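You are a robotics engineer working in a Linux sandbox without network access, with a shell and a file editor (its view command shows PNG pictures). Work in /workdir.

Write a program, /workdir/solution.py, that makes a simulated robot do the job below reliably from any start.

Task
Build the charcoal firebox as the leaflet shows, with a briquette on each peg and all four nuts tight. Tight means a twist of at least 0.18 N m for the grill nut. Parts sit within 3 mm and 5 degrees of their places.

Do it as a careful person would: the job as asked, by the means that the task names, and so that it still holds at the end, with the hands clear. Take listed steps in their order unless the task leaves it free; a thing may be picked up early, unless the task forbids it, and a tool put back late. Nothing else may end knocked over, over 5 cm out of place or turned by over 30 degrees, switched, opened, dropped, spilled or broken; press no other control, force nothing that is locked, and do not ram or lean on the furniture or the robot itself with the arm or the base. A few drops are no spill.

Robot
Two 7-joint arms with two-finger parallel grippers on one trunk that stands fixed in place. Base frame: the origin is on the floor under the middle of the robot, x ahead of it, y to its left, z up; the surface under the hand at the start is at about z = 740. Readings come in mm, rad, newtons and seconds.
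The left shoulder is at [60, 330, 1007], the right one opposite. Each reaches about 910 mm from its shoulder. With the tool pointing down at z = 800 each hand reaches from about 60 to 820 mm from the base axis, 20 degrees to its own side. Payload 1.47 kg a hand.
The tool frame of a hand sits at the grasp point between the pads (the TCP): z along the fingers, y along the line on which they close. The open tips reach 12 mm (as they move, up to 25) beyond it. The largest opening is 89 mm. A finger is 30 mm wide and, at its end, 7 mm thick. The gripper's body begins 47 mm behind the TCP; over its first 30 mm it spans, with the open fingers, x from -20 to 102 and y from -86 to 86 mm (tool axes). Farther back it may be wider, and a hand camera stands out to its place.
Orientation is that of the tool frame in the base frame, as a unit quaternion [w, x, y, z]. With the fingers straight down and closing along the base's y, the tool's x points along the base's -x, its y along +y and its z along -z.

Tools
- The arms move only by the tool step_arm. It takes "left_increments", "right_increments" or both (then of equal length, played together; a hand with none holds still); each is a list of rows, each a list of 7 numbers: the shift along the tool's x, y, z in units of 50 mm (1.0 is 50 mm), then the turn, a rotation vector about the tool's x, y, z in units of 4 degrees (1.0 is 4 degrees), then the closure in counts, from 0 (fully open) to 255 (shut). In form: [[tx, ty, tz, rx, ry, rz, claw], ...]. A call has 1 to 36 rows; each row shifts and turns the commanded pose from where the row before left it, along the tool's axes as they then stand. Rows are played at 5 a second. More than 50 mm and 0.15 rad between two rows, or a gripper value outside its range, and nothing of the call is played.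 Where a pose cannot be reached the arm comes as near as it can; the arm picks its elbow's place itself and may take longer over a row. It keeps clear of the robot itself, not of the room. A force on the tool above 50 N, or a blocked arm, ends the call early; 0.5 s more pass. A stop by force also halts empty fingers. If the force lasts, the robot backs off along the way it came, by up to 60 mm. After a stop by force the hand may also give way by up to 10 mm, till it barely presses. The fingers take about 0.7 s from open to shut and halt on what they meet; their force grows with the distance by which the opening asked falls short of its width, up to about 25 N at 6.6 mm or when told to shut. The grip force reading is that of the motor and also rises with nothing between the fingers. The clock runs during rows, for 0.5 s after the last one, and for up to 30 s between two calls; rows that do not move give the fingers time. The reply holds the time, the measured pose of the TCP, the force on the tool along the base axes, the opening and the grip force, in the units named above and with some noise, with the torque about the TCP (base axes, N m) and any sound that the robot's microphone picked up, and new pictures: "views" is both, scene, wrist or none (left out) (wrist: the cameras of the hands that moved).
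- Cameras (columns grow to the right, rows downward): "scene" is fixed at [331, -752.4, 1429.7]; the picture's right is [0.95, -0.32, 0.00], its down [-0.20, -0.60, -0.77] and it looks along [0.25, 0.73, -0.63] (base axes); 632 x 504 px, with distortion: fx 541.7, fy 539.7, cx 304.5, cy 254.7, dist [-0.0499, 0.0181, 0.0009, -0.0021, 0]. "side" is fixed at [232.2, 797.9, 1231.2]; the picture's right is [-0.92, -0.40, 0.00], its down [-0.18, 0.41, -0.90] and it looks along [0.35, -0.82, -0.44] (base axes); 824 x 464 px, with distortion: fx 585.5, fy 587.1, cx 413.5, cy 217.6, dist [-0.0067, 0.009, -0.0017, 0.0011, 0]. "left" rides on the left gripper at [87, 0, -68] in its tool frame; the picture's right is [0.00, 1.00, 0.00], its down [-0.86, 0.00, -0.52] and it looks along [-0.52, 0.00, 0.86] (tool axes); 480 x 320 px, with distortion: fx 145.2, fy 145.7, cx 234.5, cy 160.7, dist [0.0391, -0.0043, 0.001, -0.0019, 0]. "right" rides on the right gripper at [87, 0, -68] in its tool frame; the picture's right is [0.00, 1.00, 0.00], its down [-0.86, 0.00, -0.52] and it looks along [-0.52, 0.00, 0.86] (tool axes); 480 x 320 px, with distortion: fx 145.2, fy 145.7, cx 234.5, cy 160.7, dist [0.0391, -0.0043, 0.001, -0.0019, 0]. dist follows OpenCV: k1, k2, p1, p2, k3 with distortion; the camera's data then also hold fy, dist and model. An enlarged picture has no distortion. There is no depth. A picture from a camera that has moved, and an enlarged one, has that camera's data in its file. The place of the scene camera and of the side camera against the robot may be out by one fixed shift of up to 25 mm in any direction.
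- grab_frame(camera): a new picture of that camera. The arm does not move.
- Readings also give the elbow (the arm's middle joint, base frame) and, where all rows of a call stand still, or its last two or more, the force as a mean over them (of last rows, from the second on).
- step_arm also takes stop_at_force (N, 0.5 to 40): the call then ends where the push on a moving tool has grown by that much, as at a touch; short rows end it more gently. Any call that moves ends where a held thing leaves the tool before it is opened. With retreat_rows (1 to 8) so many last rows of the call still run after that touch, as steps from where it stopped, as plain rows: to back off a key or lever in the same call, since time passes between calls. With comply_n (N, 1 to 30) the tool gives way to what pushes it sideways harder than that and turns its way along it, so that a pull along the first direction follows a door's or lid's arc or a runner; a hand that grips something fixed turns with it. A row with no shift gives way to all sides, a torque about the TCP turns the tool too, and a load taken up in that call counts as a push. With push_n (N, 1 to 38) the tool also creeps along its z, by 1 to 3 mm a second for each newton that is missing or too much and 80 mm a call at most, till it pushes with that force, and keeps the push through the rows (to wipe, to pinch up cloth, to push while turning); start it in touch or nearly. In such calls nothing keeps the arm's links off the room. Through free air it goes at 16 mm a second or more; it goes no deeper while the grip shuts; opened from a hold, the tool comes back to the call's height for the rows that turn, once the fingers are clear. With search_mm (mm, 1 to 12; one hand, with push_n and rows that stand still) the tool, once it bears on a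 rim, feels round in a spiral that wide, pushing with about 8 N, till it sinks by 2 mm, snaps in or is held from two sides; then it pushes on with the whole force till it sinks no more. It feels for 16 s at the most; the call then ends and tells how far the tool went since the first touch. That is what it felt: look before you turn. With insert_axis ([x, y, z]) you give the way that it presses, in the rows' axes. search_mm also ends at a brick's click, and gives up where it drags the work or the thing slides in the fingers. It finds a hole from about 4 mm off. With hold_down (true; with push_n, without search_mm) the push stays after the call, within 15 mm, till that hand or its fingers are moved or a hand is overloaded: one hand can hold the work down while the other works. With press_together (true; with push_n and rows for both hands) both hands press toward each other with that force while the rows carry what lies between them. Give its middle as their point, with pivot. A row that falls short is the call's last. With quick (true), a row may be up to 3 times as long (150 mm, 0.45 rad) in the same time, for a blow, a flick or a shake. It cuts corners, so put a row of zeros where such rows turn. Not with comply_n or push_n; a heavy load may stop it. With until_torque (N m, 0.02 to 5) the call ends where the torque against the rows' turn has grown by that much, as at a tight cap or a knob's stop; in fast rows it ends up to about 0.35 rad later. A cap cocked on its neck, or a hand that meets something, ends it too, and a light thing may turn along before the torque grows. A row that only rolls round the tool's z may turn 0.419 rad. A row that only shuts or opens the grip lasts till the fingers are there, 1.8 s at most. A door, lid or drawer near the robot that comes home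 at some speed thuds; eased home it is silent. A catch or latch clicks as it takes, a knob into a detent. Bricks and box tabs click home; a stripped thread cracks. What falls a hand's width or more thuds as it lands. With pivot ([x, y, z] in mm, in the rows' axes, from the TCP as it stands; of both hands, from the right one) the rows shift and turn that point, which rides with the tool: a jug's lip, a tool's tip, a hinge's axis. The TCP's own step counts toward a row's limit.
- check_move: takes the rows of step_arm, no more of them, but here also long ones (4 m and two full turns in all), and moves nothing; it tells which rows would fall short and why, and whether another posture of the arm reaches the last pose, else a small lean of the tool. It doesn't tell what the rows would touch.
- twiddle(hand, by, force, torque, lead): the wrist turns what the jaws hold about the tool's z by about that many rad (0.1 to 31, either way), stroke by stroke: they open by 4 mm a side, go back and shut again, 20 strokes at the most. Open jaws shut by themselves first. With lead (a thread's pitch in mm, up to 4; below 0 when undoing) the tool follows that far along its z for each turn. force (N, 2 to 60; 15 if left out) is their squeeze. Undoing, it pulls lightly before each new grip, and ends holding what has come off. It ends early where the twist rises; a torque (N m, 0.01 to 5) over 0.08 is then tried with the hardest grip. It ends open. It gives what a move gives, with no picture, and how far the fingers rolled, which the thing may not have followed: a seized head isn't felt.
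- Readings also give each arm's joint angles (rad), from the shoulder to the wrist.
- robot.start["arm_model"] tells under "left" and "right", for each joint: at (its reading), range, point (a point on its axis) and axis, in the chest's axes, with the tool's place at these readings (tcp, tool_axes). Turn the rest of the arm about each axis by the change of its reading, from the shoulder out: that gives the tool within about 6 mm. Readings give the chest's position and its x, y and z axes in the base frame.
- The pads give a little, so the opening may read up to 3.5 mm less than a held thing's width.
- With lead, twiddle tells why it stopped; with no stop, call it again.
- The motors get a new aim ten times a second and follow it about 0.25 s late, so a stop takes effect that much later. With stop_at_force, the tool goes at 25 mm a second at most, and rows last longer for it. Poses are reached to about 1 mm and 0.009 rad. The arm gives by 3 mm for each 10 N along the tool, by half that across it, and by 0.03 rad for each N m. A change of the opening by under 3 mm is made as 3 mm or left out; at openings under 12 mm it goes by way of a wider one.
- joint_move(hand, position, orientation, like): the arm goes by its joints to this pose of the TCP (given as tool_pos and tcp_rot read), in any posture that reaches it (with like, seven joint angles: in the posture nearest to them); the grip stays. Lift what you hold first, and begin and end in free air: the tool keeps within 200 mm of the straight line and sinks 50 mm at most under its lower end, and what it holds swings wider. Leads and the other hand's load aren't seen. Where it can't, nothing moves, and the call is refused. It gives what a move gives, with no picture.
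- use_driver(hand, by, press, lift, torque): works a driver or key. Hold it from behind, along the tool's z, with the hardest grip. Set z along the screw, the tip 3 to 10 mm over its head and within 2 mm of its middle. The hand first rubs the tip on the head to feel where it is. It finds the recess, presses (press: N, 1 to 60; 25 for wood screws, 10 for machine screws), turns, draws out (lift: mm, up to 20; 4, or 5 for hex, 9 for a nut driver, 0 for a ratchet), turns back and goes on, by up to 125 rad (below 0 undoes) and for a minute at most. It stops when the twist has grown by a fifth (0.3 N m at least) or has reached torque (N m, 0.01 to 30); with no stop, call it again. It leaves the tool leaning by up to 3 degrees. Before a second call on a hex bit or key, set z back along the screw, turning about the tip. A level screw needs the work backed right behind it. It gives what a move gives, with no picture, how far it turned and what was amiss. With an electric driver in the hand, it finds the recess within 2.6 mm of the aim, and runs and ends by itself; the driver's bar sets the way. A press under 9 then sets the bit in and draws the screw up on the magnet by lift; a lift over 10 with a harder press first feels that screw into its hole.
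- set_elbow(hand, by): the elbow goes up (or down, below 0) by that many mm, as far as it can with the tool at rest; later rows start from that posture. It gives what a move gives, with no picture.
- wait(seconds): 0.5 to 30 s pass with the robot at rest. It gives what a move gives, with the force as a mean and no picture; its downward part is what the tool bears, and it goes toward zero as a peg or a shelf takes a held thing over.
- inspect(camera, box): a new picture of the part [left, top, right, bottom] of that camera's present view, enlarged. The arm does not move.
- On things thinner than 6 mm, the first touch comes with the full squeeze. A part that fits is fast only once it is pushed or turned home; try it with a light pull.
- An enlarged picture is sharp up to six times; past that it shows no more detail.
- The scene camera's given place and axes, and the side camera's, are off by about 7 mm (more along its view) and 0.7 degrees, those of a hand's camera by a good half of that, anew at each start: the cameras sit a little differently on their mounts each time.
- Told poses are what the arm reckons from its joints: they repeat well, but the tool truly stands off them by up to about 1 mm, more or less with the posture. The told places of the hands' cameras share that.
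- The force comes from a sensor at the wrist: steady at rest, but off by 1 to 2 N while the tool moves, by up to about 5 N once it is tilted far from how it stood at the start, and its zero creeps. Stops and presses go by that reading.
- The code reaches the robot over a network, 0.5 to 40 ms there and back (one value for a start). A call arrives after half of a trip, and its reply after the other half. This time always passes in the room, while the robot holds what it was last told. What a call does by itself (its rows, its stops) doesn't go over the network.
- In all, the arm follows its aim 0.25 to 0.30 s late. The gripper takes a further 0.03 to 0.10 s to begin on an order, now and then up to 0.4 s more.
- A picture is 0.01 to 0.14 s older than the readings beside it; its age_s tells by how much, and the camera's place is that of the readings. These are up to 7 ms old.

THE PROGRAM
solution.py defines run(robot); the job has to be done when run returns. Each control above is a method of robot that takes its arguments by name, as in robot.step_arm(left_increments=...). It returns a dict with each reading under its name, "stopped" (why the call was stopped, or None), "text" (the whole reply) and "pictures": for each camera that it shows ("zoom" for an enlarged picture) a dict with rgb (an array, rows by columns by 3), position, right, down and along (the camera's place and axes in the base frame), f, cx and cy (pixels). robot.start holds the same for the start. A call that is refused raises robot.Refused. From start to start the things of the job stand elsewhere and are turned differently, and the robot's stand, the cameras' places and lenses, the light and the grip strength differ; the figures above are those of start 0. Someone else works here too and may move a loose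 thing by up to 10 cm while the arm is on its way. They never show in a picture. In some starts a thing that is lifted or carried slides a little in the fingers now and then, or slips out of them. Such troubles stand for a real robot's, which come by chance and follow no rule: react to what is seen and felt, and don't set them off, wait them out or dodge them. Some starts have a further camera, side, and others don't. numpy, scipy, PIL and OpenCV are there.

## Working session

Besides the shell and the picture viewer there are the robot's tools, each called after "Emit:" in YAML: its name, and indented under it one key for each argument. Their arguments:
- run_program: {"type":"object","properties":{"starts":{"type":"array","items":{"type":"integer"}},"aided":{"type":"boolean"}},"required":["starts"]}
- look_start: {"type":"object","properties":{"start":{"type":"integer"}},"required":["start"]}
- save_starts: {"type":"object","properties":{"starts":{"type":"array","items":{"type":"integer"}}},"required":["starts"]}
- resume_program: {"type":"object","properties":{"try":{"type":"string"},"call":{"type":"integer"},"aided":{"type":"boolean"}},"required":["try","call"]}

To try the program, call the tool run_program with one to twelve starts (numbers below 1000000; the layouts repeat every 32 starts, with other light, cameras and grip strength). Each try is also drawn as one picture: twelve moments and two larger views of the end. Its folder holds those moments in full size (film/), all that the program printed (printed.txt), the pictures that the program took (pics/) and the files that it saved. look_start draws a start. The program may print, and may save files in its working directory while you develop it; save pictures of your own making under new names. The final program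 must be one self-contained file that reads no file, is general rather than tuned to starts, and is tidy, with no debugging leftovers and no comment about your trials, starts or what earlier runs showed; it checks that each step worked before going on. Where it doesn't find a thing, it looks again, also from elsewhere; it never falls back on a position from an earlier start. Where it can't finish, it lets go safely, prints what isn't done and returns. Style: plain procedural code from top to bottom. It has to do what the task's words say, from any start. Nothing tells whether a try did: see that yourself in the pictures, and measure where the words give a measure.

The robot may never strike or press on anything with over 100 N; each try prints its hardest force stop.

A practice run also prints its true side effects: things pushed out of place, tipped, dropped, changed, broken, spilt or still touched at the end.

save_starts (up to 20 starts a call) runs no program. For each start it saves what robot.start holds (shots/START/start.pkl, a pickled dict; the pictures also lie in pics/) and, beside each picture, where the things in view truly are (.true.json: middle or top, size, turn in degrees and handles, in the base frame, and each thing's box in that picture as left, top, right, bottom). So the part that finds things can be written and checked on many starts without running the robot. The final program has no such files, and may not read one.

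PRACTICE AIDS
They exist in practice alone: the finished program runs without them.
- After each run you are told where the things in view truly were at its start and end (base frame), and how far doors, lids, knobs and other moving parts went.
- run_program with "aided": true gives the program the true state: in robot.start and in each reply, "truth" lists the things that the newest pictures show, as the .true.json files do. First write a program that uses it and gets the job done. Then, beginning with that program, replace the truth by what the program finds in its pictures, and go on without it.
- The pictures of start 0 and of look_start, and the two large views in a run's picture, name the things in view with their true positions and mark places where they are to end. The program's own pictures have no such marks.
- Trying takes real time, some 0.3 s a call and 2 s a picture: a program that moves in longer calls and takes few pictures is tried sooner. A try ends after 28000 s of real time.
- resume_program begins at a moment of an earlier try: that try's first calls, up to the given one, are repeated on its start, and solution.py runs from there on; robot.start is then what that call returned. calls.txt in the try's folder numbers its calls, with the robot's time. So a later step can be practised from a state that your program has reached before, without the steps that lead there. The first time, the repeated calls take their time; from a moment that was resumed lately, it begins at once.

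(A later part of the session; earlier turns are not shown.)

```bash
cd /workdir && cat src/60_grips.py
```

```text
# ---------------------------------------------------------------- choosing grips and moves

ACROSS, ALONG = vec(1, 0, 0), vec(0, 1, 0)
HOVER, APPROACH, MOST_LEAN = 45.0, 22.0, 57.0
TABLE_TOP = {"name": "table", "pose": frame()}
AIR = {"name": "air"}
MEETING = vec(400, 0, 980)
SETBACKS = []  # the hands and grips with which the present step has gone wrong


def grips(width, axis, point, leans, depths, toward=-UP, margin=7.0, cost=0.0):
    """Ways to hold a part: closing along axis, the fingertips so deep beyond the point, at each lean."""
    ways = []
    for lean, side, (rank, depth) in itertools.product(leans, (1, -1), enumerate(depths)):
        y, z = side * axis, turn(math.radians(lean) * axis) @ toward
        pose = frame(vec(*point) + z * (depth - tip_reach(width)), np.c_[np.cross(y, z), y, z])
        ways.append({"holding": pose, "taking": pose, "width": width, "slack": 2.5, "margin": margin,
                     "cost": cost + 3 * rank + 0.1 * abs(lean)})
    return ways


def both_ways(*leans):
    return sorted({sign * lean for lean in leans for sign in (1, -1)}, key=abs)


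def panel_grips():
    """A far panel is pinched with the tool askew, and swings into line as it leaves its slot."""
    hinge = frame((0, 0, 80))
    return grips(2, ALONG, (0, 0, 76), both_ways(0, 8, 16, 24), (22, 12), margin=8) + [
        dict(way, taking=hinge @ frame(R=rot_x(skew)) @ inverse(hinge) @ way["holding"], slack=9.0,
             cost=way["cost"] + 10 + abs(skew) / 2)
        for way in grips(2, ALONG, (0, 0, 80), both_ways(0, 12), (8,), margin=9) for skew in both_ways(7, 13, 19)]


def rim_grips(outwards, skews):
    """Ways to pinch a panel by its faces at these edges, with the tool askew by each of these angles."""
    ways = []
    for out, share, lean, skew in itertools.product(outwards, (0, 1, -1), both_ways(0, 25, 50), skews):
        along, half = np.cross(out, ALONG), vec(55.5, 0, 44)
        point = vec(0, 0, 44) + out * half + share * along * (half - 25)
        deepest = 10 * math.cos(math.radians(lean)) + 16 * abs(math.sin(math.radians(lean)))
        hinge, spread = frame(point - out * deepest / 2), deepest * abs(math.sin(math.radians(skew)))
        swung = hinge @ frame(R=turn(math.radians(skew) * along)) @ inverse(hinge)
        ways += [dict(way, taking=swung @ way["holding"], slack=2.5 + spread, lengthwise=True) for way in
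                 grips(2, ALONG, point, (lean,), (10,), -out, 5 + spread / 2, 2 * abs(share) + abs(skew) / 2)]
    return ways


def span_grips():
    """Ways to pinch a panel that lies level but raised, between its top and bottom edges."""
    return [dict(way, lengthwise=True) for face, x in itertools.product((1, -1), (0, 10, -10, 20, -20)) for way in
            grips(88, UP, (x, face, 44), both_ways(0, 8, 16), (5.5,), -face * ALONG, 0.4, 30 + abs(abs(x) - 10) / 4)]


def knob_grips():
    """The slide by its knob, with the fingers just clear of its face."""
    return [way for lean in (15, 30, 5, 45, 60) for way in
            grips(14, ACROSS, vec(0, -3, 40) - rot_x(lean) @ vec(0, 16, 0), (lean,), (0, -3), margin=5)]


GRIPS = {
    "ash pan": grips(2, ALONG, (0, -44, 12), both_ways(0, 8), (6, 4)),
    "grate": grips(78.8, unit(vec(1, 1, 0)), (0, 0, 26), both_ways(0, 10, 20), (10, 6), margin=5),
    "briquette": grips(33, ACROSS, (0, 0, 30), both_ways(0, 10, 20, 30, 40), (9, 4, -1))
    + grips(38, ALONG, (0, 0, 22), both_ways(30, 45, 60, 90), (10, 5), cost=15),
    "post": grips(18, ACROSS, (0, 0, 88), both_ways(0, 8, 16, 24, 32), (22, 14))
    + grips(18, ACROSS, (0, 0, 70), both_ways(45, 55, 90), (4, 1, -2), cost=20),
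    "side panel": panel_grips(),
    "front panel": panel_grips(),
    "slide": knob_grips()
    + grips(64, ACROSS, (0, 0, 38), both_ways(0, 25, 45, 55, 65), (8, 5.5, 3), toward=-ALONG, cost=10),
    "grill": grips(43.2, ALONG, (0, 0, 2.5), both_ways(0, 6, 12), (5,), margin=3.2)
    + grips(43.2, ALONG, (0, 19, 2.5), both_ways(0, 6, 12), (5,), margin=3.2, cost=8),
    "nut": grips(25.5, ACROSS, (0, 0, 9), (0, 20, 40, 50, 65, 90, 135, 180), (5, 2), margin=6),
}

# How a panel can be lifted once it has fallen, and how the other hand can then take it over.
SKEWS = both_ways(0, 15, 30, 45)
RESCUES = {"side panel": rim_grips((UP, ACROSS, -ACROSS, -UP), SKEWS) + span_grips(),
           "front panel": rim_grips((UP, ACROSS, -ACROSS), SKEWS) + span_grips()
           + grips(72, ACROSS, (0, -3, 30), both_ways(0, 8, 16), (1,), ALONG, 6, 15)}
TAKEOVERS = rim_grips((UP, ACROSS, -ACROSS), (0,))

# How each part can be set down on the table, to be taken afresh, and what that costs.
SET_DOWN = {
    "ash pan": [(0, spun(LEVEL, 90, 45))],
    "grate": [(0, spun(LEVEL, 90, 45))],
    "grill": [(0, spun(LEVEL, 180, 45))],
    "briquette": [(0, LEVEL), (20, spun([rot_y(90)], 180, 45))],
    "post": [(0, spun([rot_x(90)], 360, 45))],
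    "slide": [(10, spun([rot_x(65)], 360, 45))],
    "nut": [(0, LEVEL), (40, spun([rot_x(90)], 360, 90))],
}


def strain(hand, T, rise, most_lean=MOST_LEAN):
    """A cost for working at this pose and so far above it; infinite where the arm cannot."""
    lean = math.degrees(math.atan2(math.hypot(T[0, 2], T[1, 2]), -T[2, 2]))
    if lean > most_lean:
        return math.inf
    spare = min(spare_reach(hand, T), spare_reach(hand, shifted(T, rise * UP)))
    twist = abs(lean_and_roll(hand, T)[1] - 180)
    if spare < 6 or twist > 150 or np.hypot(*wrist(hand, T)[:2]) < 190:
        return math.inf
    return 0.2 * lean + 0.03 * twist + 0.2 * max(0.0, twist - 115) + 0.6 * max(0.0, 25 - spare)


def options_at(part, base, place, rise, cost=0.0):
    """The part at this place on the base, in each of the turns in which it looks the same."""
    return [{"base": base, "place": place @ S, "pose": base["pose"] @ place @ S, "rise": rise, "cost": cost}
            for S in part["alike"]]


def ranked(hand, grip, options):
    costs = [(o["cost"] + strain(hand, o["pose"] @ grip, o["rise"]), o) for o in options]
    return sorted([pair for pair in costs if pair[0] < math.inf], key=lambda pair: pair[0])


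def roomiest(choices, grip, width, margins, around):
    """Of the ranked options, the best that leaves the fingers room: (cost, option, opening)."""
    best = (math.inf, None, None)
    for (cost, option), (rank, margin) in itertools.product(choices, enumerate(margins)):
        if cost + 3 * rank < best[0]:
            T, wide = option["pose"] @ grip, min(max(width + 2 * margin, 13), FULL_OPENING)
            room = min(clearance(T, gripper(wide), around), clearance(T, gripper(width), around),
                       clearance(shifted(T, 15 * UP), gripper(wide), around))
            total = cost + 3 * rank + 5 * max(0.0, 3.5 - room)
            if room > 0.8 and total < best[0]:
                best = (total, option, wide)
    return best


def setback(hand, way):
    return sum((4 + 8 * (way is failed)) * (hand == by) for by, failed in SETBACKS)


def plan_move(part, goals, hands=HANDS):
    """The best hand and grip to take the part from where it is to one of the goals, or None."""
    around = surroundings(without(THINGS, part.get("stands for", part)))
    starts = options_at(part, TABLE_TOP, part["pose"], HOVER)
    plan = {"cost": math.inf}
    for way, hand in itertools.product(sorted(GRIPS[part["name"]], key=lambda way: way["cost"]), hands):
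        cost = way["cost"] + setback(hand, way)
        ends = ranked(hand, way["holding"], goals) if cost < plan["cost"] else []
        begins = ranked(hand, way["taking"], starts) if ends else []
        if not begins or cost + begins[0][0] + ends[0][0] >= plan["cost"]:
            continue
        taking, start, width = roomiest(begins, way["taking"], way["width"],
                                        sorted({way["margin"], min(way["margin"], 4.0)}, reverse=True), around)
        if cost + taking + ends[0][0] < plan["cost"]:
            leaving, goal, _ = roomiest(ends, way["holding"], way["width"], [3.0], around)
            if cost + taking + leaving < plan["cost"]:
                plan = {"cost": cost + taking + leaving, "hand": hand, "way": way, "start": start["pose"],
                        "goal": goal, "opening": width}
    return plan if plan["cost"] < math.inf else None


def free_spot(part, keep_off=()):
    """A bare spot of the table, handy for both arms, with room for the part and a hand around it."""
    spots = np.array([(x, y, TABLE + 4) for x in range(330, 561, 15) for y in range(-330, 421, 15)], float)
    spots = spots[spots[:, 0] > FIELD[ON_TABLE][:, 0].min() + 80 + part["radius"]]
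    others = solids_of(without(THINGS, part) + list(keep_off))
    room = np.min([distances(spots + height * UP, others) for height in (0, 20)], 0) - part["radius"]
    return spots[np.argmax(np.minimum(room, 70) - 0.1 * np.hypot(spots[:, 0] - 400, spots[:, 1]))]


def stopovers(part, keep_off=()):
    """Where the part can be set down between two grips: how it then rests, and how it may be let go."""
    name, spot, stops = part["name"], free_spot(part, keep_off), []
    for cost, turns in SET_DOWN.get(name, []):
        for pose in [resting(name, R, spot, TABLE) for R in turns]:
            stops.append((pose, [option for drop in ((0, 5) if name == "nut" else (0,)) for option in
                                 options_at(part, TABLE_TOP, shifted(pose, drop * UP), 30, cost + drop)]))
    for base, slot in free_slots(name, part):
        stops.append((base["pose"] @ slot, options_at(part, base, slot, 16 + APPROACH)))
    return stops


def ways_back(part):
    return [option for _, options in stopovers(part) for option in options]


def drawn_back(T, distance):
    return T @ frame((0, 0, -distance))


def plan_rescue(part, hands):
    """The best hand and grip to lift a fallen panel, or None."""
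    around, slots, choices = surroundings(without(THINGS, part)), ways_back(part), []
    for way, hand in itertools.product(RESCUES[part["name"]], hands):
        T = part["pose"] @ way["taking"]
        cost = way["cost"] + setback(hand, way) + max(strain(hand, T, HOVER), strain(hand, drawn_back(T, HOVER), 20))
        if cost < math.inf:
            choices.append((cost + 20 * (not ranked(hand, way["holding"], slots)), hand, way, T))
    plan = {"cost": math.inf}
    for cost, hand, way, T in sorted(choices, key=lambda choice: choice[0]):
        wide = min(max(way["width"] + 2 * way["margin"], 13), FULL_OPENING)
        if cost < plan["cost"] and clearance(T, gripper(wide), around) > 0.5:
            room = min(clearance(drawn_back(T, back), gripper(wide), around) for back in (0, 15, 30, HOVER))
            total = cost + 5 * max(0.0, 3.5 - room)
            if room > 0.5 and total < plan["cost"]:
                plan = {"cost": total, "hand": hand, "way": way, "start": part["pose"], "goal": {"base": AIR},
                        "opening": wide}
    return plan if plan["cost"] < math.inf else None


def plan_meeting(giver, goals):
    """Where the giver's panel can pass to the other hand, so that this can bring it to one of the goals.

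    Returns the giver's pose, the other hand's grip and its goal.
    """
    part, taker, choices = HELD[giver], OTHER[giver], []
    given, around = inverse(part["grip"]), surroundings(without(THINGS, part))
    for way in TAKEOVERS:
        ends = ranked(taker, way["holding"], goals)
        axes = [given[:3, 2], way["holding"][:3, 2]][::1 if giver == "left" else -1]
        for pitch, yaw in itertools.product((0, -25, 25), (0, -30, 30)) if ends and angle_between(*axes) > 50 else ():
            inward = [rot_z(yaw) @ rot_y(pitch) @ vec(0, side, -1) for side in (-1, 1)]
            R = Rotation.align_vectors(inward, axes)[0].as_matrix()
            pose = frame(MEETING - R @ part["middle"], R)
            cost = way["cost"] + ends[0][0] + abs(pitch) / 5 + abs(yaw) / 5 \
                + strain(giver, pose @ given, 0, 80) + strain(taker, pose @ way["holding"], 0, 80)
            choices.append((cost, pose, way, ends))
    for cost, pose, way, ends in sorted(choices, key=lambda choice: choice[0]):
        giving = surroundings([hand_as_thing(pose @ given, min(part["width"] + 12, FULL_OPENING))])
        if cost < math.inf and all(clearance(drawn_back(pose @ way["holding"], back), gripper(20), giving) > 6
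                                   for back in (0, 25, 50)):
            goal = roomiest(ends, way["holding"], way["width"], [3.0], around)[1]
            if goal:
                return pose @ given, way["holding"], goal
    raise Trouble(f"the {part['name']} cannot pass from hand to hand")


def next_move(part, goals, hands=HANDS):
    """The first of up to three moves that bring the part to one of the goals, or None."""
    if part["name"] in RESCUES and part["pose"][2, 2] < 0.99:
        return plan_rescue(part, hands) or plan_rescue(part, HANDS)
    for moves in (1, 2, 3):
        plan = plan_move(part, goals, hands) or plan_move(part, goals)
        if plan or moves == 3:
            return plan
        onward = [(plan_move({**part, "pose": pose, "stands for": part}, goals), options)
                  for pose, options in stopovers(part)]
        goals = [dict(o, cost=o["cost"] + then["cost"]) for then, options in onward if then for o in options]
```

```bash
cd /workdir && cat src/70_handling.py
```

```text
# ---------------------------------------------------------------- handling parts

OVERHEAD = rot_y(-16) @ downward(180)
WIDE = [115, 35, 355, 195]


def set_opening(hand, width):
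    CLAW[hand] = float(np.clip(round((FULL_OPENING - width) / 0.35), 0, 255))
    command("step_arm", **{hand + "_increments": still(hand)})


def shut(hand):
    CLAW[hand] = 255.0
    command("step_arm", **{hand + "_increments": still(hand, 2)})


def feel(hand, goal, step, limit):
    """Goes straight to the goal in short rows; returns whether a push of so many newtons ended that."""
    stopped = play({hand: line(hand, tool(hand), goal, step)}, stop_at_force=limit)
    say("feel", hand, stopped, np.round(tool(hand)[:3, 3] - goal[:3, 3], 1), force(hand))
    return bool(stopped)


def adjust(hand, goal, points=np.zeros((1, 3)), within=0.3):
    """Brings points that ride with the tool over their places at the goal; returns whether the way was free."""
    for attempt in range(5):
        here, there = apply(tool(hand), points), apply(goal, points)
        say("adjust", np.round((there - here).mean(0), 2), np.round(np.abs(there - here)[:, :2].max(), 2), np.round(np.degrees(rotvec(goal[:3, :3] @ tool(hand)[:3, :3].T)), 2))
        twist = rotvec(goal[:3, :3] @ tool(hand)[:3, :3].T)
        if np.linalg.norm(twist[:2]) < 0.01:
            twist[:2] = 0
            if np.linalg.norm((there - here)[:, :2], axis=1).max() < within + 0.06 * attempt \
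                    and abs((there - here)[:, 2].mean()) < 1.5:
                break
        aim = frame(there.mean(0) - turn(twist) @ here.mean(0), turn(twist)) @ tool(hand)
        if feel(hand, aim, 5.0, 8):
            return False
    return True


def back_off(hand, height):
    play({hand: line(hand, tool(hand), within_reach(hand, shifted(tool(hand), height * UP)), 15.0)})


def come_down(hand, goal):
    """Takes the hand to a pose over its work, the last stretch by feel."""
    travel({hand: shifted(goal, 20 * UP)})
    if feel(hand, goal, 5.0, 7):
        back_off(hand, 25)


def park(hand):
    travel({hand: parking(hand)})


def make_room(hand, *spots):
    """Sends the other hand away if it is near one of the spots where this hand is to work."""
    other = OTHER[hand]
    side = 1 if other == "left" else -1
    for spot in spots:
        away = tool(other)[:3, 3] - spot
        if np.hypot(*away[:2]) < 260 or away[1] * side < 60:
            park(other)
            return


def views_of(hand, part, directions, distance, facing=None):
    """Pictures of the part by the hand's camera, from as near to each of these directions as it gets."""
    make_room(hand, centre(part))
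    pictures = []
    for wanted in directions:
        pose = viewpoint(hand, centre(part), wanted, distance, facing, seen_through=[part])
        if pose is not None:
            travel({hand: pose}, exactly=False)
            pictures.append(photo_of(hand, corners(part), 22))
    if not pictures:
        raise Trouble(f"the {hand} hand finds no place to see the {part['name']} from")
    return pictures


def look_down(spots, height=1140.0):
    """Wide pictures from above; spots gives, for each hand, the point to look down on."""
    travel({hand: within_reach(hand, frame(vec(*spot, height) - OVERHEAD @ CAMERA[:3, 3], OVERHEAD), 15)
            for hand, spot in spots.items()}, exactly=False)
    return [photo(hand, WIDE) for hand in spots]


def refit(part, pictures):
    """Fits a loose part afresh near its known place; returns whether the pictures show it there."""
    forget(part)
    leans = (0, -2, 2) if "panel" in part["name"] else (0,)
    poses = best_poses(part, [part["pose"] @ frame(R=rot_x(a)) for a in leans], grid(1.5, 6, 6, 3), pictures, 1.5, 2)
    trials = settle(part["name"], poses + [part["pose"]], pictures)
    if part["name"] in MOVABLE:
        trials.append(find_at(part["name"], centre(part), pictures, 12))
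    best = best_of(trials, pictures)
    found = is_there(best, pictures)
    THINGS.append(part)
    say("refit", part["name"], [round(t["support"], 2) for t in trials], np.round(centre(best) - centre(part), 1), fmt(best["pose"]))
    show("refit", pictures, [best], [part])
    if found:
        part["pose"] = best["pose"]
    return found


def examine(hand, part, facing):
    """Looks at a loose part closely from two sides; returns the pictures."""
    toward_arm = heading(LINK[hand] - centre(part))
    sides = [direction(toward_arm + 70, 25), direction(toward_arm - 70, 25)]
    if part["name"] == "slide":
        edge = heading(part["pose"][:3, 0])
        sides = [direction(edge + 90, 45), direction(edge - 90, 45)]
    pictures = views_of(hand, part, sides, 170 + part["radius"], facing)
    if not refit(part, pictures):
        raise Lost(f"the {part['name']} is not where it was", part)
    return pictures


def straddle(hand, grasp):
    """Brings fingers that open barely wider than a flat part round it: first one, which nudges it along, then both."""
    finger = frame((0, FULL_OPENING / 2, tip_reach(FULL_OPENING)))
    poses = [grasp @ finger @ frame((0, outside, -above), rot_x(tilt)) @ inverse(finger)
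             for outside, above, tilt in ((3, 15, 6), (3, 0, 6), (-2, 0, 6), (-6, 0, 0))]
    return adjust(hand, poses[0], within=0.7) and not any(feel(hand, pose, 1.0, 7) for pose in poses[1:])


def reach_for(hand, part, way, pictures=()):
    """Brings the open fingers round the part, after a last look at it from just above."""
    make_room(hand, centre(part))
    grasp = part["pose"] @ way["taking"]
    across = (part["pose"] @ way["holding"])[:3, 1]
    out = -grasp[:3, 2] if "lengthwise" in way else unit(UP - across * across[2])
    come_down(hand, shifted(grasp, HOVER * out))
    last = photo_of(hand, corners(part))
    before = part["pose"]
    pictures = [p for p in pictures if p["hand"] == hand] + [last]
    refine(part, doubt(1.5, 1.5 if len(pictures) > 1 else 0.2),
           best_poses(part, [part["pose"]], grid(1.0, 4, 4, 2), [last], 1.0), pictures,
           [1.0] * (len(pictures) - 1) + [0.1])
    say("last look", round(support(part, [last]), 2), np.round(gap(part["pose"], before), 1))
    show("last", [last], [part])
    if support(part, [last]) < 0.33:
        raise Lost(f"the {part['name']} is not under the hand", part)
    grasp = part["pose"] @ way["taking"]
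    if way["margin"] < 1:
        arrived = straddle(hand, grasp)
    else:
        arrived = adjust(hand, shifted(grasp, (HOVER - 10) * out), within=0.7) \
            and not feel(hand, shifted(grasp, 5 * out), 5.0, 7) and not feel(hand, grasp, 1.7, 7)
    if not arrived:
        feel(hand, shifted(tool(hand), 25 * out), 5.0, 15)
        raise Trouble(f"the fingers met something on their way down to the {part['name']}")


def take(part, plan, pictures):
    """Picks the part up as planned."""
    hand, way = plan["hand"], plan["way"]
    part["pose"] = plan["start"]
    set_opening(hand, plan["opening"])
    reach_for(hand, part, way, pictures)
    shut(hand)
    say("shut", opening(hand), way["width"])
    if not -3.5 < opening(hand) - way["width"] < way["slack"] or opening(hand) < EMPTY:
        set_opening(hand, plan["opening"])
        feel(hand, drawn_back(tool(hand), 25 * ("lengthwise" in way)), 5.0, 15)
        raise Trouble(f"the fingers missed the {part['name']}")
    swing_back = (part["pose"] @ (np.eye(4) - way["taking"] @ inverse(way["holding"])))[:3, 3] * (1, 1, 0)
    swing_back *= "lengthwise" not in way
    part.update(grip=inverse(way["holding"]), width=way["width"])
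    HELD[hand] = part
    play({hand: [shifted(tool(hand), lift * UP + min(1.0, (lift / 14) ** 2) * swing_back) for lift in range(3, 25, 3)]},
         stop_at_force=18)
    back_off(hand, 25)
    glance(hand)


def trust(hand, pictures):
    """How far each camera may stand off its told place, as reckoned from this hand."""
    return [0.05 if picture["hand"] == hand else 1.0 for picture in pictures]


def in_fingers(hand):
    return doubt((1.5, 0.7, 1.5), (1.0, 1.5, 1.0), tool(hand)[:3, :3])


def swayed(hand, pictures, most, turn_step, shifts, step):
    """The likeliest poses of the held part, if it has turned between the pads by so much and slid by these shifts."""
    part, pad = HELD[hand], tool(hand) @ frame((0, 0, tip_reach(opening(hand)) - 10))
    turned = [pad @ frame(R=rot_y(a)) @ inverse(pad) @ part["pose"] for a in range(-most, most + 1, turn_step)]
    return best_poses(part, turned, shifts @ pad[:3, :3].T, pictures, step)


def check_grip(hand, pictures):
    """Measures how the part sits in the fingers."""
    check_load(hand)
    part = HELD[hand]
    before, pad = part["pose"], tool(hand) @ frame((0, 0, tip_reach(opening(hand)) - 10))
    refine(part, in_fingers(hand), swayed(hand, pictures, 42, 3, grid(1.5, 24, 0, 27), 1.5), pictures, trust(hand, pictures))
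    slip = inverse(pad) @ part["pose"] @ inverse(before) @ pad
    say("grip", np.round(slip[:3, 3], 1), np.round(np.degrees(rotvec(slip[:3, :3])), 1), round(part["support"], 2))
    part["grip"] = inverse(tool(hand)) @ part["pose"]
    show("grip", pictures, [part])


def glance(hand):
    """Measures the grip by the hand's own camera, unless that sees a panel edge-on."""
    if "panel" not in HELD[hand]["name"] or HELD[hand]["width"] > 10:
        check_grip(hand, [photo_of(hand, corners(HELD[hand]), 25)])


def let_go(hand):
    part = HELD.pop(hand)
    set_opening(hand, max(part["width"] + (3.4 if part["name"] == "grill" else 6.5), 13))
    back_off(hand, HOVER)


def hand_over(giver, goals):
    """Passes a panel to the other hand, in a grip that suits one of the goals; returns that goal."""
    part, taker = HELD[giver], OTHER[giver]
    park(taker)
    travel({giver: plan_meeting(giver, goals)[0]})
    face = max((part["pose"][:3, 1], -part["pose"][:3, 1]), key=lambda normal: normal @ (-1, 0, 2))
    pose = viewpoint(taker, centre(part), face, 260, seen_through=[part])
    travel({taker: parking(taker) if pose is None else pose}, exactly=False)
    check_grip(giver, [photo_of(hand, corners(part), 30) for hand in HANDS])
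    park(taker)
    meeting, holding, goal = plan_meeting(giver, goals)
    travel({giver: meeting})
    set_opening(taker, 20)
    grasp = part["pose"] @ holding
    travel({taker: drawn_back(grasp, 70)})
    say("meeting", fmt(meeting @ frame(R=DOWN)), fmt(grasp @ frame(R=DOWN)), joints(giver), joints(taker))
    if not feel(taker, drawn_back(grasp, 25), 5.0, 6) and adjust(taker, drawn_back(grasp, 25), within=1.0) \
            and not feel(taker, grasp, 3.0, 5):
        shut(taker)
        say("taken", opening(taker), force(taker), force(giver))
    if EMPTY < opening(taker) < 5:
        part.update(grip=inverse(holding), width=2)
        HELD[taker] = HELD.pop(giver)
    free = giver if taker in HELD else taker
    set_opening(free, min(opening(free) + 12, FULL_OPENING))
    feel(free, drawn_back(tool(free), 70), 5.0, 12)
    park(free)
    if taker not in HELD:
        raise Trouble(f"the {taker} hand missed the {part['name']}")
    return goal
```

```bash
cd /workdir && cat src/80_building.py
```

```text
# ---------------------------------------------------------------- putting parts in

# How far above its seat each part first meets what guides it, and what that is.
ENTRY = {"ash pan": 4, "grate": 7, "briquette": 26, "post": 14, "side panel": 90, "front panel": 90, "slide": 42,
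         "grill": 16, "nut": 11.6 - THREAD}
GUIDES = {"grate": "ash pan", "briquette": "grate", "side panel": "post", "front panel": "post",
          "slide": "front panel", "grill": "post", "nut": "post"}
PLATES = ("side panel", "front panel", "slide")
PITCH, TIGHT = 1.0, 0.2
ASIDE = [frame((x, y, 0)) for x, y in ((0, 0), (1.2, 0), (-1.2, 0), (0, 1.2), (0, -1.2))]
ASIDE_OF_PLATES = [frame((0, y, 0), rot_z(a)) for y, a in
                   ((0, 0), (0.6, 0), (-0.6, 0), (0, 0.9), (0, -0.9), (1.2, 0), (-1.2, 0), (1.9, 0), (-1.9, 0))]


def find_firebox_again(hand):
    """Looks from above for the firebox, first around its old place and then all over the table."""
    park(OTHER[hand])
    spot = centre(hearth())[:2]
    pictures = [p for aside in ((-110, 30), (10, -30)) for p in look_down({hand: spot + aside})]
    keep("firebox", pictures)
    if not find_firebox(pictures) and not any(find_firebox(survey(*manner)) for manner in SURVEYS):
        raise Trouble("the hearth is not to be found")


def find_base_again(hand, base):
    """Lifts the held part away and looks from above for what it is to go into."""
    back_off(hand, HOVER)
    if base is hearth():
        find_firebox_again(OTHER[hand])
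    else:
        park(hand)
        rack = named("rack")[0]
        find_again_with_load(rack, look_down({"left": centre(rack)[:2] - (60, 0)}))


def guides_of(name, place):
    reach = {"nut": 10, "side panel": 70, "front panel": 70}.get(name, 100)
    return [part for part in built()
            if part["name"] == GUIDES.get(name) and np.linalg.norm((part["place"] - place)[:2, 3]) < reach]


def guided(pose, guides):
    """The pose, shifted and turned as far as its guides stand off their places."""
    if not guides:
        return pose
    due, found = [], []
    for part in guides:
        top = part["corners"][part["corners"][:, 2] > part["corners"][:, 2].max() - 45]
        due.append(apply(nearest_alike(part, hearth()["pose"] @ part["place"]), top)[:, :2] @ (1, 1j))
        found.append(apply(part["pose"], top)[:, :2] @ (1, 1j))
    due, found = np.concatenate(due), np.concatenate(found)
    R = rot_z(np.angle(np.vdot(due - due.mean(), found - found.mean()), deg=True))
    return frame(vec(found.mean().real, found.mean().imag, 0) - R @ vec(due.mean().real, due.mean().imag, 0), R) @ pose


def watch(hand, seat, rise):
    """Sets the other hand's camera where it sees this hand's part go in, from its own side."""
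    other, part = OTHER[hand], HELD[hand]
    side, T = 1 if other == "left" else -1, seat @ inverse(part["grip"])
    azimuth = side * np.clip(120 + wrap(side * heading(T[:3, 1]) - 120, 180), 75, 140)
    target = apply(seat, part["middle"])
    target[2] = apply(seat, part["corners"])[:, 2].min() + rise - 8
    working = [hand_as_thing(shifted(T, height * UP), part["width"], 10.0) for height in (0, rise, rise + 80)]
    pose = viewpoint(other, target, direction(azimuth, 55), 330, avoid=working, seen_through=built() + [part])
    travel({other: parking(other) if pose is None else pose}, exactly=False)


def locate(base, parts, pictures, hand, least=0.36):
    """Measures the base, these parts on it and what the hand holds, all against each other.

    Returns whether the pictures show the base near where it was.
    """
    held, astray = [HELD[hand]] if hand in HELD else [], trust(hand, pictures)
    before = base["pose"] = frame(base["pose"][:3, 3], rot_z(heading(base["pose"][:, 0])))
    whole = firebox() if base is hearth() else dict(base, members=[base])
    turned = [before @ frame(R=rot_z(a)) for a in (-1.5, 0, 1.5)]
    poses = best_poses(whole, turned, grid(0.8, 6, 6, 0), pictures, 0.8, keep=2, most=300)
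    if refine(whole, doubt((1.5, 1.5, 0.5), (0.1, 0.1, 0.5)), poses, pictures, astray) < least:
        say("base lost", whole["support"]); show("lost", pictures, [whole])
        return False
    base["pose"], seen = whole["pose"], whole["support"]
    follow_hearth()
    for picture in pictures:
        picture.update(told=shifted(picture["told"], picture["shift"]), shift=np.zeros(3))
    near = np.minimum(astray, 0.3)
    for part in parts:
        refine(part, doubt((1, 1, 0.5), 1), best_poses(part, [part["pose"]], grid(0.7, 4, 4, 0), pictures, 0.7),
               pictures, near)
    for part in held:
        refine(part, in_fingers(hand), swayed(hand, pictures, 4, 1, grid(0.7, 3, 1, 3), 0.7), pictures, near)
    whole = firebox(parts) if base is hearth() else whole
    fit([whole] + parts + held, [doubt((0.7, 0.7, 0.4), (0.1, 0.1, 0.3))] + [doubt((1, 1, 0.5), 1)] * len(parts)
        + [in_fingers(hand)] * len(held), pictures, (2, 1.5, 1, 1), astray)
    base["pose"] = whole["pose"]
    for part in parts:
        part["sits"] = inverse(base["pose"]) @ part["pose"]
    follow_hearth()
    for part in held:
        part["grip"] = inverse(tool(hand)) @ part["pose"]
    say("build", np.round(gap(before, base["pose"]), 2), round(seen, 2), [round(support(p, pictures), 2) for p in parts + held],
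        np.round(pictures[-1]["shift"], 1), [np.round((p["sits"] - p["place"])[:3, 3], 1) for p in parts if "place" in p])
    show("build", pictures, [whole] + parts + held)
    return True


def check_room(hand, seat):
    """Makes sure that the hand, as it now holds the part, can bring it to this seat."""
    part = HELD[hand]
    T = seat @ inverse(part["grip"])
    room = clearance(T, gripper(part["width"]), surroundings(without(THINGS, part)))
    say("room", round(room, 1), round(spare_reach(hand, T)))
    if not can_reach(hand, T, 0.0) or room < -0.5:
        raise Trouble(f"the {part['name']} sits badly in the fingers")


def line_up(hand, goal):
    """Holds the part over its place and measures both by the cameras of both hands.

    Returns the poses in which the part enters its guides and in which it is seated.
    """
    part, base, rise = HELD[hand], goal["base"], goal["rise"]
    guides = guides_of(part["name"], goal["place"]) if base is hearth() else []
    stand_off = frame((0, -8 if part["name"] == "slide" else 0, 0))
    for least in (0.42, 0.37, 0.32):
        seat = base["pose"] @ goal["place"]
        check_room(hand, seat)
        make_room(hand, seat[:3, 3])
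        come_down(hand, shifted(seat, rise * UP) @ stand_off @ inverse(part["grip"]))
        watch(hand, seat, rise)
        mouth = apply(seat, part["middle"])
        mouth[2] = corners(part)[:, 2].min() - APPROACH
        pictures = [photo_of(h, np.r_[corners(part), mouth + grid(45, 45, 45, 0)]) for h in (hand, OTHER[hand])]
        check_grip(hand, pictures)
        if locate(base, guides, pictures, hand, least if base is hearth() else 0.3):
            seat = base["pose"] @ goal["place"]
            check_room(hand, seat)
            hover = shifted(seat, rise * UP) @ stand_off
            if max(gap(part["pose"], hover)) > 2.5:
                feel(hand, hover @ inverse(part["grip"]), 5.0, 7)
            entry = shifted(guided(seat, guides), (rise - APPROACH) * UP)
            return entry, seat if "panel" in part["name"] else guided(seat, guides)
        find_base_again(hand, base)
    raise Trouble(f"the {base['name']} is not to be seen under the {part['name']}")


def lower(hand, entry, seat):
    """Lowers the held part, trying a little to each side where it meets a rim; returns whether it is seated."""
    part = HELD[hand]
    height = apply(entry, part["corners"])[:, 2]
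    leading = apply(part["grip"], part["corners"][height < height.min() + 3])
    depth = entry[2, 3] - seat[2, 3]
    for aside in ASIDE_OF_PLATES if part["name"] in PLATES else ASIDE:
        above = shifted(entry @ aside, 3 * UP)
        if not adjust(hand, above @ inverse(part["grip"]), leading) and part["pose"][2, 3] > above[2, 3] + 3:
            return False
        lined_up = inverse(above) @ tool(hand)
        met = feel(hand, shifted(above, -(3 + min(7, depth + 2)) * UP) @ lined_up, 1.2, 5)
        say("peck", aside[:2, 3], round(heading(aside[:, 0]), 1), round(part["pose"][2, 3] - entry[2, 3], 1))
        if part["pose"][2, 3] < entry[2, 3] - min(2.5, depth / 2):
            break
        back_off(hand, above[2, 3] - part["pose"][2, 3])
    else:
        return False
    if not met and depth > 12:
        met = feel(hand, shifted(seat, 4 * UP) @ lined_up, 4.0, 6)
    if not met and depth > 5:
        feel(hand, shifted(seat, -2 * UP) @ lined_up, 1.0, 6)
    say("short", round(part["pose"][2, 3] - seat[2, 3], 1))
    return part["pose"][2, 3] < seat[2, 3] + 2


def check_seat(hand, part, base, place, pictures):
    """Measures a part that lies near its place; on the hearth it counts as built in only if it sits right."""
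    if not locate(base, [part], pictures, hand) or not is_there(part, pictures):
        return False
    distance, angle = misfit(part, base["pose"] @ place)
    say("seat", part["name"], round(support(part, pictures), 2), round(distance, 1), round(angle, 1))
    if distance > 2.7 or angle > (10 if part["name"] == "nut" else 4.5):
        return False
    if base is hearth():
        part.update(place=place, sits=inverse(base["pose"]) @ part["pose"])
    return True


def put_in(hand, goal):
    """Lowers the held part into its place, lets go, and looks how it sits."""
    part = HELD[hand]
    for attempt in range(3):
        if attempt == 2:
            find_base_again(hand, goal["base"])
        entry, seat = line_up(hand, goal)
        if lower(hand, entry, seat):
            let_go(hand)
            part["pose"] = seat
            check_seat(hand, part, goal["base"], goal["place"], [photo_of(h, corners(part), 30) for h in (hand, OTHER[hand])])
            return
        feel(hand, shifted(tool(hand), max(8.0, entry[2, 3] + 10 - part["pose"][2, 3]) * UP), 4.0, 15)
    raise Trouble(f"the {part['name']} would not go in")


def set_down(hand, goal):
    part = HELD[hand]
    make_room(hand, goal["pose"][:3, 3])
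    come_down(hand, shifted(goal["pose"], goal["rise"] * UP) @ inverse(part["grip"]))
    glance(hand)
    T = goal["pose"] @ inverse(part["grip"])
    if adjust(hand, shifted(T, 15 * UP), within=1.5) and not feel(hand, shifted(T, 6 * UP), 4.0, 5):
        feel(hand, shifted(T, -1.5 * UP), 1.0, 3)
    let_go(hand)


def deliver(hand, goal):
    if goal["base"] is AIR:
        put_back(hand)
    elif goal["base"] is TABLE_TOP:
        set_down(hand, goal)
    else:
        put_in(hand, goal)


def put_back(hand):
    """Frees the hand of a part that it cannot put in as it holds it."""
    part = HELD[hand]
    glance(hand)
    grip, around = inverse(part["grip"]), surroundings(without(THINGS, part))
    as_held = options_at(part, TABLE_TOP, resting(part["name"], part["pose"][:3, :3], free_spot(part), TABLE), 30, 200)
    options = ways_back(part) + ([] if part["name"] in RESCUES else as_held)
    goal = roomiest(ranked(hand, grip, options), grip, part["width"], [3.0], around)[1]
    if goal is None and part["name"] in RESCUES:
        seats = [options_at(part, hearth(), place, ENTRY[name] + APPROACH, 20)
                 for name, place in STEPS[len(built()):][:1] if name == part["name"]]
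        hand, goal = OTHER[hand], hand_over(hand, sum(seats, options))
    deliver(hand, goal or as_held[0])


def lay_down(hand):
    """Lowers the held part straight down till something bears it, and lets go."""
    feel(hand, shifted(tool(hand), (TABLE - corners(HELD[hand])[:, 2].min()) * UP), 4.0, 4)
    let_go(hand)


def screw_down(hand):
    """Turns the nut between the open fingers till it is tight; returns whether the twist was reached."""
    for lead in (PITCH, PITCH, PITCH, 0.0):
        reply = command("twiddle", hand=hand, by=14.0, lead=lead, torque=TIGHT, force=60.0 if lead == 0 else 15.0)
        say("twiddle", reply["stopped"], reply["text"].split("chest axes")[1].split("\n", 1)[1].replace("\n", " / "))
        if "torque" in (reply["stopped"] or ""):
            reply = command("twiddle", hand=hand, by=1.2, torque=1.3 * TIGHT, force=60.0)
            say("twiddle", reply["stopped"], reply["text"].split("chest axes")[1].split("\n", 1)[1].replace("\n", " / "))
            return True
    return False


def side_views(hand, part):
    """Pictures of a part on the hearth from two sides."""
    toward_arm = heading(LINK[hand] - centre(part))
    slant = 50 if part["name"] == "nut" else 35
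    return views_of(hand, part, [direction(toward_arm + a, slant) for a in (-45, 45)], 180 + 1.5 * part["radius"])


def tighten(nut):
    """Screws down a nut that is set on its stud, and looks whether it went all the way."""
    home = shifted(nut["place"], -THREAD * UP)
    way = grips(25.5, ACROSS, (0, 0, 9), (0,), (5.5,))[0]
    upright = options_at(nut, hearth(), shifted(home, (nut["sits"] - home)[:3, 3]), HOVER)
    choices = [(cost + np.linalg.norm(tool(hand)[:3, 3] - centre(nut)) / 20, hand, option["pose"])
               for hand in HANDS for cost, option in ranked(hand, way["holding"], upright)]
    if not choices:
        raise Trouble("no hand gets at the nut")
    _, hand, nut["pose"] = min(choices, key=lambda choice: choice[0])
    park(OTHER[hand])
    set_opening(hand, 36)
    reach_for(hand, nut, way)
    twisted = screw_down(hand)
    back_off(hand, HOVER)
    pictures = side_views(hand, nut)
    refine(nut, doubt(1.0, 0.2), best_poses(nut, [hearth()["pose"] @ home], grid(0.8, 3, 3, 8), pictures, 0.8), pictures)
    nut["sits"] = inverse(hearth()["pose"]) @ nut["pose"]
    locate(hearth(), [nut], pictures, hand)
    say("nut", twisted, round(nut["support"], 2), np.round((nut["sits"] - home)[:3, 3], 1))
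    if not twisted or gap(nut["sits"], home)[0] > 2.7:
        raise Trouble("a nut is not tight yet")
    nut["tight"] = True
```

```bash
cd /workdir && cat src/85_survey.py
```

```text
# ---------------------------------------------------------------- the job

STATIONS = [((470, 470), (480, -90)), ((730, 450), (740, -100)), ((730, 180), (760, -370)), ((470, 180), (480, -370))]
SURVEYS = [(vec(0, 0), 1140.0), (vec(-70, 60), 1100.0), (vec(-30, -70), 1170.0)]
HANDY = 525.0   # with the hearth so far ahead, a hand that points straight down reaches all of it
HOOK_OPENING, HOOK_GAP = 60.0, 7.0


def survey(aside, height):
    """Pictures of the whole table."""
    return [picture for spots in STATIONS for picture in look_down(dict(zip(HANDS, aside + spots)), height)]


def calibrate(overview):
    """Finds how the cameras sit on the hands, from the hearth seen at three turns of each wrist."""
    base, pictures = hearth(), []
    base["pose"] = facing_robot(base)
    for hand, side in zip(HANDS, (1, -1)):
        for azimuth, slant, yaw in ((90, 28, 90), (180, 10, 180), (180, 35, 270)):
            pictures += views_of(hand, base, [direction(azimuth * side, slant)], 300, frame(R=downward(yaw * side)))
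    fit([base], [ON_LEVEL], pictures, (16, 12, 8, 6, 4, 2.5, 1.5, 1), mounts=True)
    fit([base], [ON_LEVEL], pictures + overview, (3, 2, 1.5, 1, 1), mounts=True)
    say("calibrate", [round(support(base, [p]), 2) for p in pictures], fmt(base["pose"]), [fmt(m) for m in MOUNT.values()])
    return pictures


def take_stock(aside, height):
    """Looks the table over and finds what stands on it."""
    THINGS.clear()
    MOUNT.update({hand: frame() for hand in HANDS})
    overview = survey(aside, height)
    find_table(overview)
    find_clutter(overview)
    if not find("hearth", overview, at_once=1):
        raise Trouble("the hearth is not to be seen")
    close_ups = calibrate(overview)
    if min(support(hearth(), [picture]) for picture in close_ups) < 0.3:
        raise Trouble("the close pictures of the hearth do not agree")
    find_rack(overview)
    for name in ("post", "front panel", "side panel"):
        find_in_slots(name, overview)
    find_board(overview)
    if not named("rack") or not named("grill"):
        raise Trouble("the rack and the grill are not both to be seen")
    fixed = named("hearth") + named("rack") + named("board")
    fit(fixed, [ON_LEVEL] * len(fixed), close_ups + overview, (3, 2, 1.5, 1, 1), mounts=True)
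    for name in MOVABLE:
        find_parts(name, overview)


def look_everywhere(name, last_seen=()):
    """Looks the whole table over again, from one set of places after another, till a loose part of this kind shows."""
    for manner in SURVEYS:
        pictures = survey(*manner)
        say("look everywhere", name); keep("everywhere", pictures, name, last_seen)
        find_firebox(pictures)
        for board in named("rack") + named("board"):
            find_again_with_load(board, pictures)
        for part in loose(*MOVABLE):
            views = best_pictures(centre(part), pictures)
            if views and not refit(part, views):
                forget(part)
        for other in {name, *MOVABLE}:
            find_parts(other, pictures, last_seen if other == name else ())
        if loose(name):
            return


def find_again(part):
    """Looks for a part around the spot where it was last, and then all over the table."""
    name, spot = part["name"], centre(part)
    hand = "left" if spot[1] > 40 else "right"
    make_room(hand, spot)
    pictures = [p for aside in ((-70, 50), (-10, -50), (50, 40)) for p in look_down({hand: spot[:2] + aside}, 1070.0)]
    say("look around", name, spot); keep("around", pictures, name, [spot])
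    for board in named("rack") + named("board"):
        if np.linalg.norm(centre(board) - spot) < board["radius"]:
            find_again_with_load(board, pictures)
    if not find_parts(name, pictures, [spot]):
        look_everywhere(name, [spot])


def rise():
    """Lifts the hands straight up out of their work."""
    for hand in HANDS:
        if clearance(tool(hand), riding(hand), surroundings(without(THINGS, HELD.get(hand)))) < 15:
            feel(hand, within_reach(hand, shifted(tool(hand), HOVER * UP)), 5.0, 18)


def attempt(step, *arguments):
    """Does a step; after trouble it frees the hands and finds what was lost. Returns whether the step went well."""
    lost = []
    for mishaps in range(6):
        try:
            if not mishaps:
                step(*arguments)
                return True
            rise()
            for hand in list(HELD):
                (put_back if mishaps < 4 else lay_down)(hand)
            while lost:
                find_again(lost.pop())
            return False
        except Lost as loss:
            print(f"Looking again, as {loss.args[0]}.")
            forget(loss.args[1])
            lost.append(loss.args[1])
        except Trouble as trouble:
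            print(f"Trying again, as {trouble}.")
    return False


def move(part, goals):
    """One pick and place that brings the part to one of the goals, or to a stop on the way there."""
    plan = next_move(part, goals)
    hand = plan["hand"] if plan else "left" if centre(part)[1] > 0 else "right"
    pictures = examine(hand, part, plan["start"] @ plan["way"]["taking"] if plan else None)
    plan = next_move(part, goals, [hand])
    if not plan:
        raise Trouble(f"no hand gets at the {part['name']}")
    say("plan", part["name"], plan["hand"], round(plan["cost"], 1), plan["opening"], fmt(plan["start"] @ plan["way"]["taking"] @ frame(R=DOWN)), plan["goal"]["base"]["name"], fmt(plan["goal"].get("pose", part["pose"]) @ plan["way"]["holding"] @ frame(R=DOWN)))
    try:
        take(part, plan, pictures)
        deliver(plan["hand"], plan["goal"])
    except Trouble as trouble:
        if not isinstance(trouble, Lost):
            SETBACKS.append((plan["hand"], plan["way"]))
        raise


def standing_in(zone, parts):
    return [part for part in parts if distances(apply(part["pose"], part["cloud"]), zone["solids"]).min() < 0]


def zone_around(points, margin):
    """The space over these points and so far around them."""
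    rim = cv2.convexHull((points[:, None, :2] + polygon(margin, 8)).reshape(-1, 2).astype(np.float32))[:, 0]
    return {"pose": frame(), **kind(prism(rim.astype(float), TABLE - 10, TABLE + 100, ""), spacing=50.0)}


def clear_away(zone, names):
    """Sets a loose part of these kinds that lies in the zone down elsewhere; returns whether there was one."""
    blocking = standing_in(zone, loose(*names))
    for part in blocking[:1]:
        move(part, [o for _, options in stopovers(part, [zone]) for o in options if o["base"] is TABLE_TOP])
    return bool(blocking)


def free_pull():
    """The longest useful shift of the hearth toward the robot that leaves the boards and the cloth alone, or None."""
    outline, fixed = corners(hearth()), named("rack") + named("board") + named("cloth")
    for pull, aside in itertools.product(np.arange(centre(hearth())[0] - HANDY, 40, -10), (0, 12, -12, 24, -24)):
        shift = vec(-pull, aside, 0)
        if not standing_in(zone_around(np.r_[outline + 0.1 * shift, outline + shift], 5.0), fixed):
            return shift
    return None


def best_hook(shift):
    """The hand, and its pose on the hearth, to pull the hearth by its far edge with both fingers; or None."""
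    base, touch, choices = hearth(), vec(-16, 0, tip_reach(HOOK_OPENING) - 18), []
    around = surroundings(without(THINGS, base))
    for hand, lean, aside in itertools.product(HANDS, range(0, 41, 8), (0, -12, 12)):
        R = rot_x(lean) @ downward(-90)
        hook = frame(vec(aside, 75 + HOOK_GAP, 26) - R @ touch, R)
        T = base["pose"] @ hook
        room = min(clearance(shifted(T, height * UP), gripper(HOOK_OPENING), around) for height in (0, HOVER))
        cost = strain(hand, T, HOVER + 20) + strain(hand, shifted(T, shift), HOVER) + abs(aside) / 4 + 2 * max(0.0, 7 - room)
        say("hook", hand, lean, aside, round(room, 1), round(cost, 1)) if not aside else None
        if room > 1 and cost < math.inf:
            choices.append((cost, hand, hook))
    return min(choices, key=lambda choice: choice[0])[1:] if choices else None


def draw_hearth_near():
    """Slides a hearth that stands too far off toward the robot; returns whether there was anything to do."""
    base, shift = hearth(), free_pull()
    choice = None if shift is None else best_hook(shift)
    if choice is None:
        return False
    if clear_away(zone_around(np.r_[corners(base), corners(base) + shift], 20.0), MOVABLE):
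        return True
    hand, hook = choice
    make_room(hand, centre(base), centre(base) + shift)
    set_opening(hand, HOOK_OPENING)
    come_down(hand, shifted(base["pose"] @ hook, HOVER * UP))
    if locate(base, [], [photo_of(hand, corners(base))], hand, 0.42):
        start, behind = base["pose"] @ hook, HOOK_GAP * base["pose"][:3, 1]
        if not feel(hand, start, 3.0, 6):
            feel(hand, shifted(start, shift - behind), 5.0, 25)
            say("drawn", force(hand), shift, (tool(hand) - start)[:3, 3])
            feel(hand, shifted(tool(hand), behind), 3.0, 10)
            base["pose"] = shifted(base["pose"], (tool(hand) - start)[:3, 3] * (1, 1, 0))
            follow_hearth()
        back_off(hand, HOVER)
    find_firebox_again(hand)
    return True


def part_at(name, place):
    """The part that is built in at this place, or None."""
    return next((part for part in built() if part["name"] == name
                 and np.allclose(*[apply(T, part["middle"]) for T in (part["place"], place)])), None)


def steps_left():
    parts = [part_at(name, place) for name, place in STEPS]
    return [step for step, part in zip(STEPS, parts) if not part or part["name"] == "nut" and "tight" not in part]


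def advance(name, place):
    """Does the next thing that this step needs."""
    if part_at(name, place):
        tighten(part_at(name, place))
        return
    for part in loose(name):
        if misfit(part, hearth()["pose"] @ place)[0] < 10:
            hand = "left" if centre(part)[1] > 0 else "right"
            if not check_seat(hand, part, hearth(), place, side_views(hand, part)):
                move(part, options_at(part, hearth(), place, ENTRY[name] + APPROACH))
            return
    if not loose(name):
        look_everywhere(name)
        return
    if name == "slide" and any(clear_away(zone_around(corners(stand), 18.0), ("briquette", "nut"))
                               for stand in named("slide's stand")):
        return
    parts = sorted(loose(name), key=lambda part: centre(part)[0])
    goals = options_at(parts[0], hearth(), place, ENTRY[name] + APPROACH)
    move(next((part for part in parts if next_move(part, goals)), parts[0]), goals)


def do_step(name, place):
    """Works at one step of the leaflet, afresh after each mishap; returns whether it got done."""
    SETBACKS.clear()
    for _ in range(6):
        if free_pull() is not None:
            attempt(draw_hearth_near)
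    for tries in range(1, 16):
        attempt(advance, name, place)
        if not steps_left() or steps_left()[0][1] is not place:
            return True
        if tries % 5 == 0:
            attempt(look_everywhere, name)
    return False


def run(robot):
    chest = vec(*robot.start["chest position"])
    LINK.update(robot=robot, left=chest + (60, 330, 0), right=chest + (60, -330, 0), lenses=robot.start["pictures"])
    READING.update(robot.start)
    CLAW.update(left=0.0, right=0.0)
    if any(attempt(take_stock, *manner) for manner in SURVEYS):
        while steps_left() and do_step(*steps_left()[0]):
            pass
    for hand in HANDS:
        attempt(park, hand)
    if steps_left():
        print(f"Not done: {', '.join(name for name, _ in steps_left())}.")
    else:
        print("The firebox is built and its four nuts are tight.")
```

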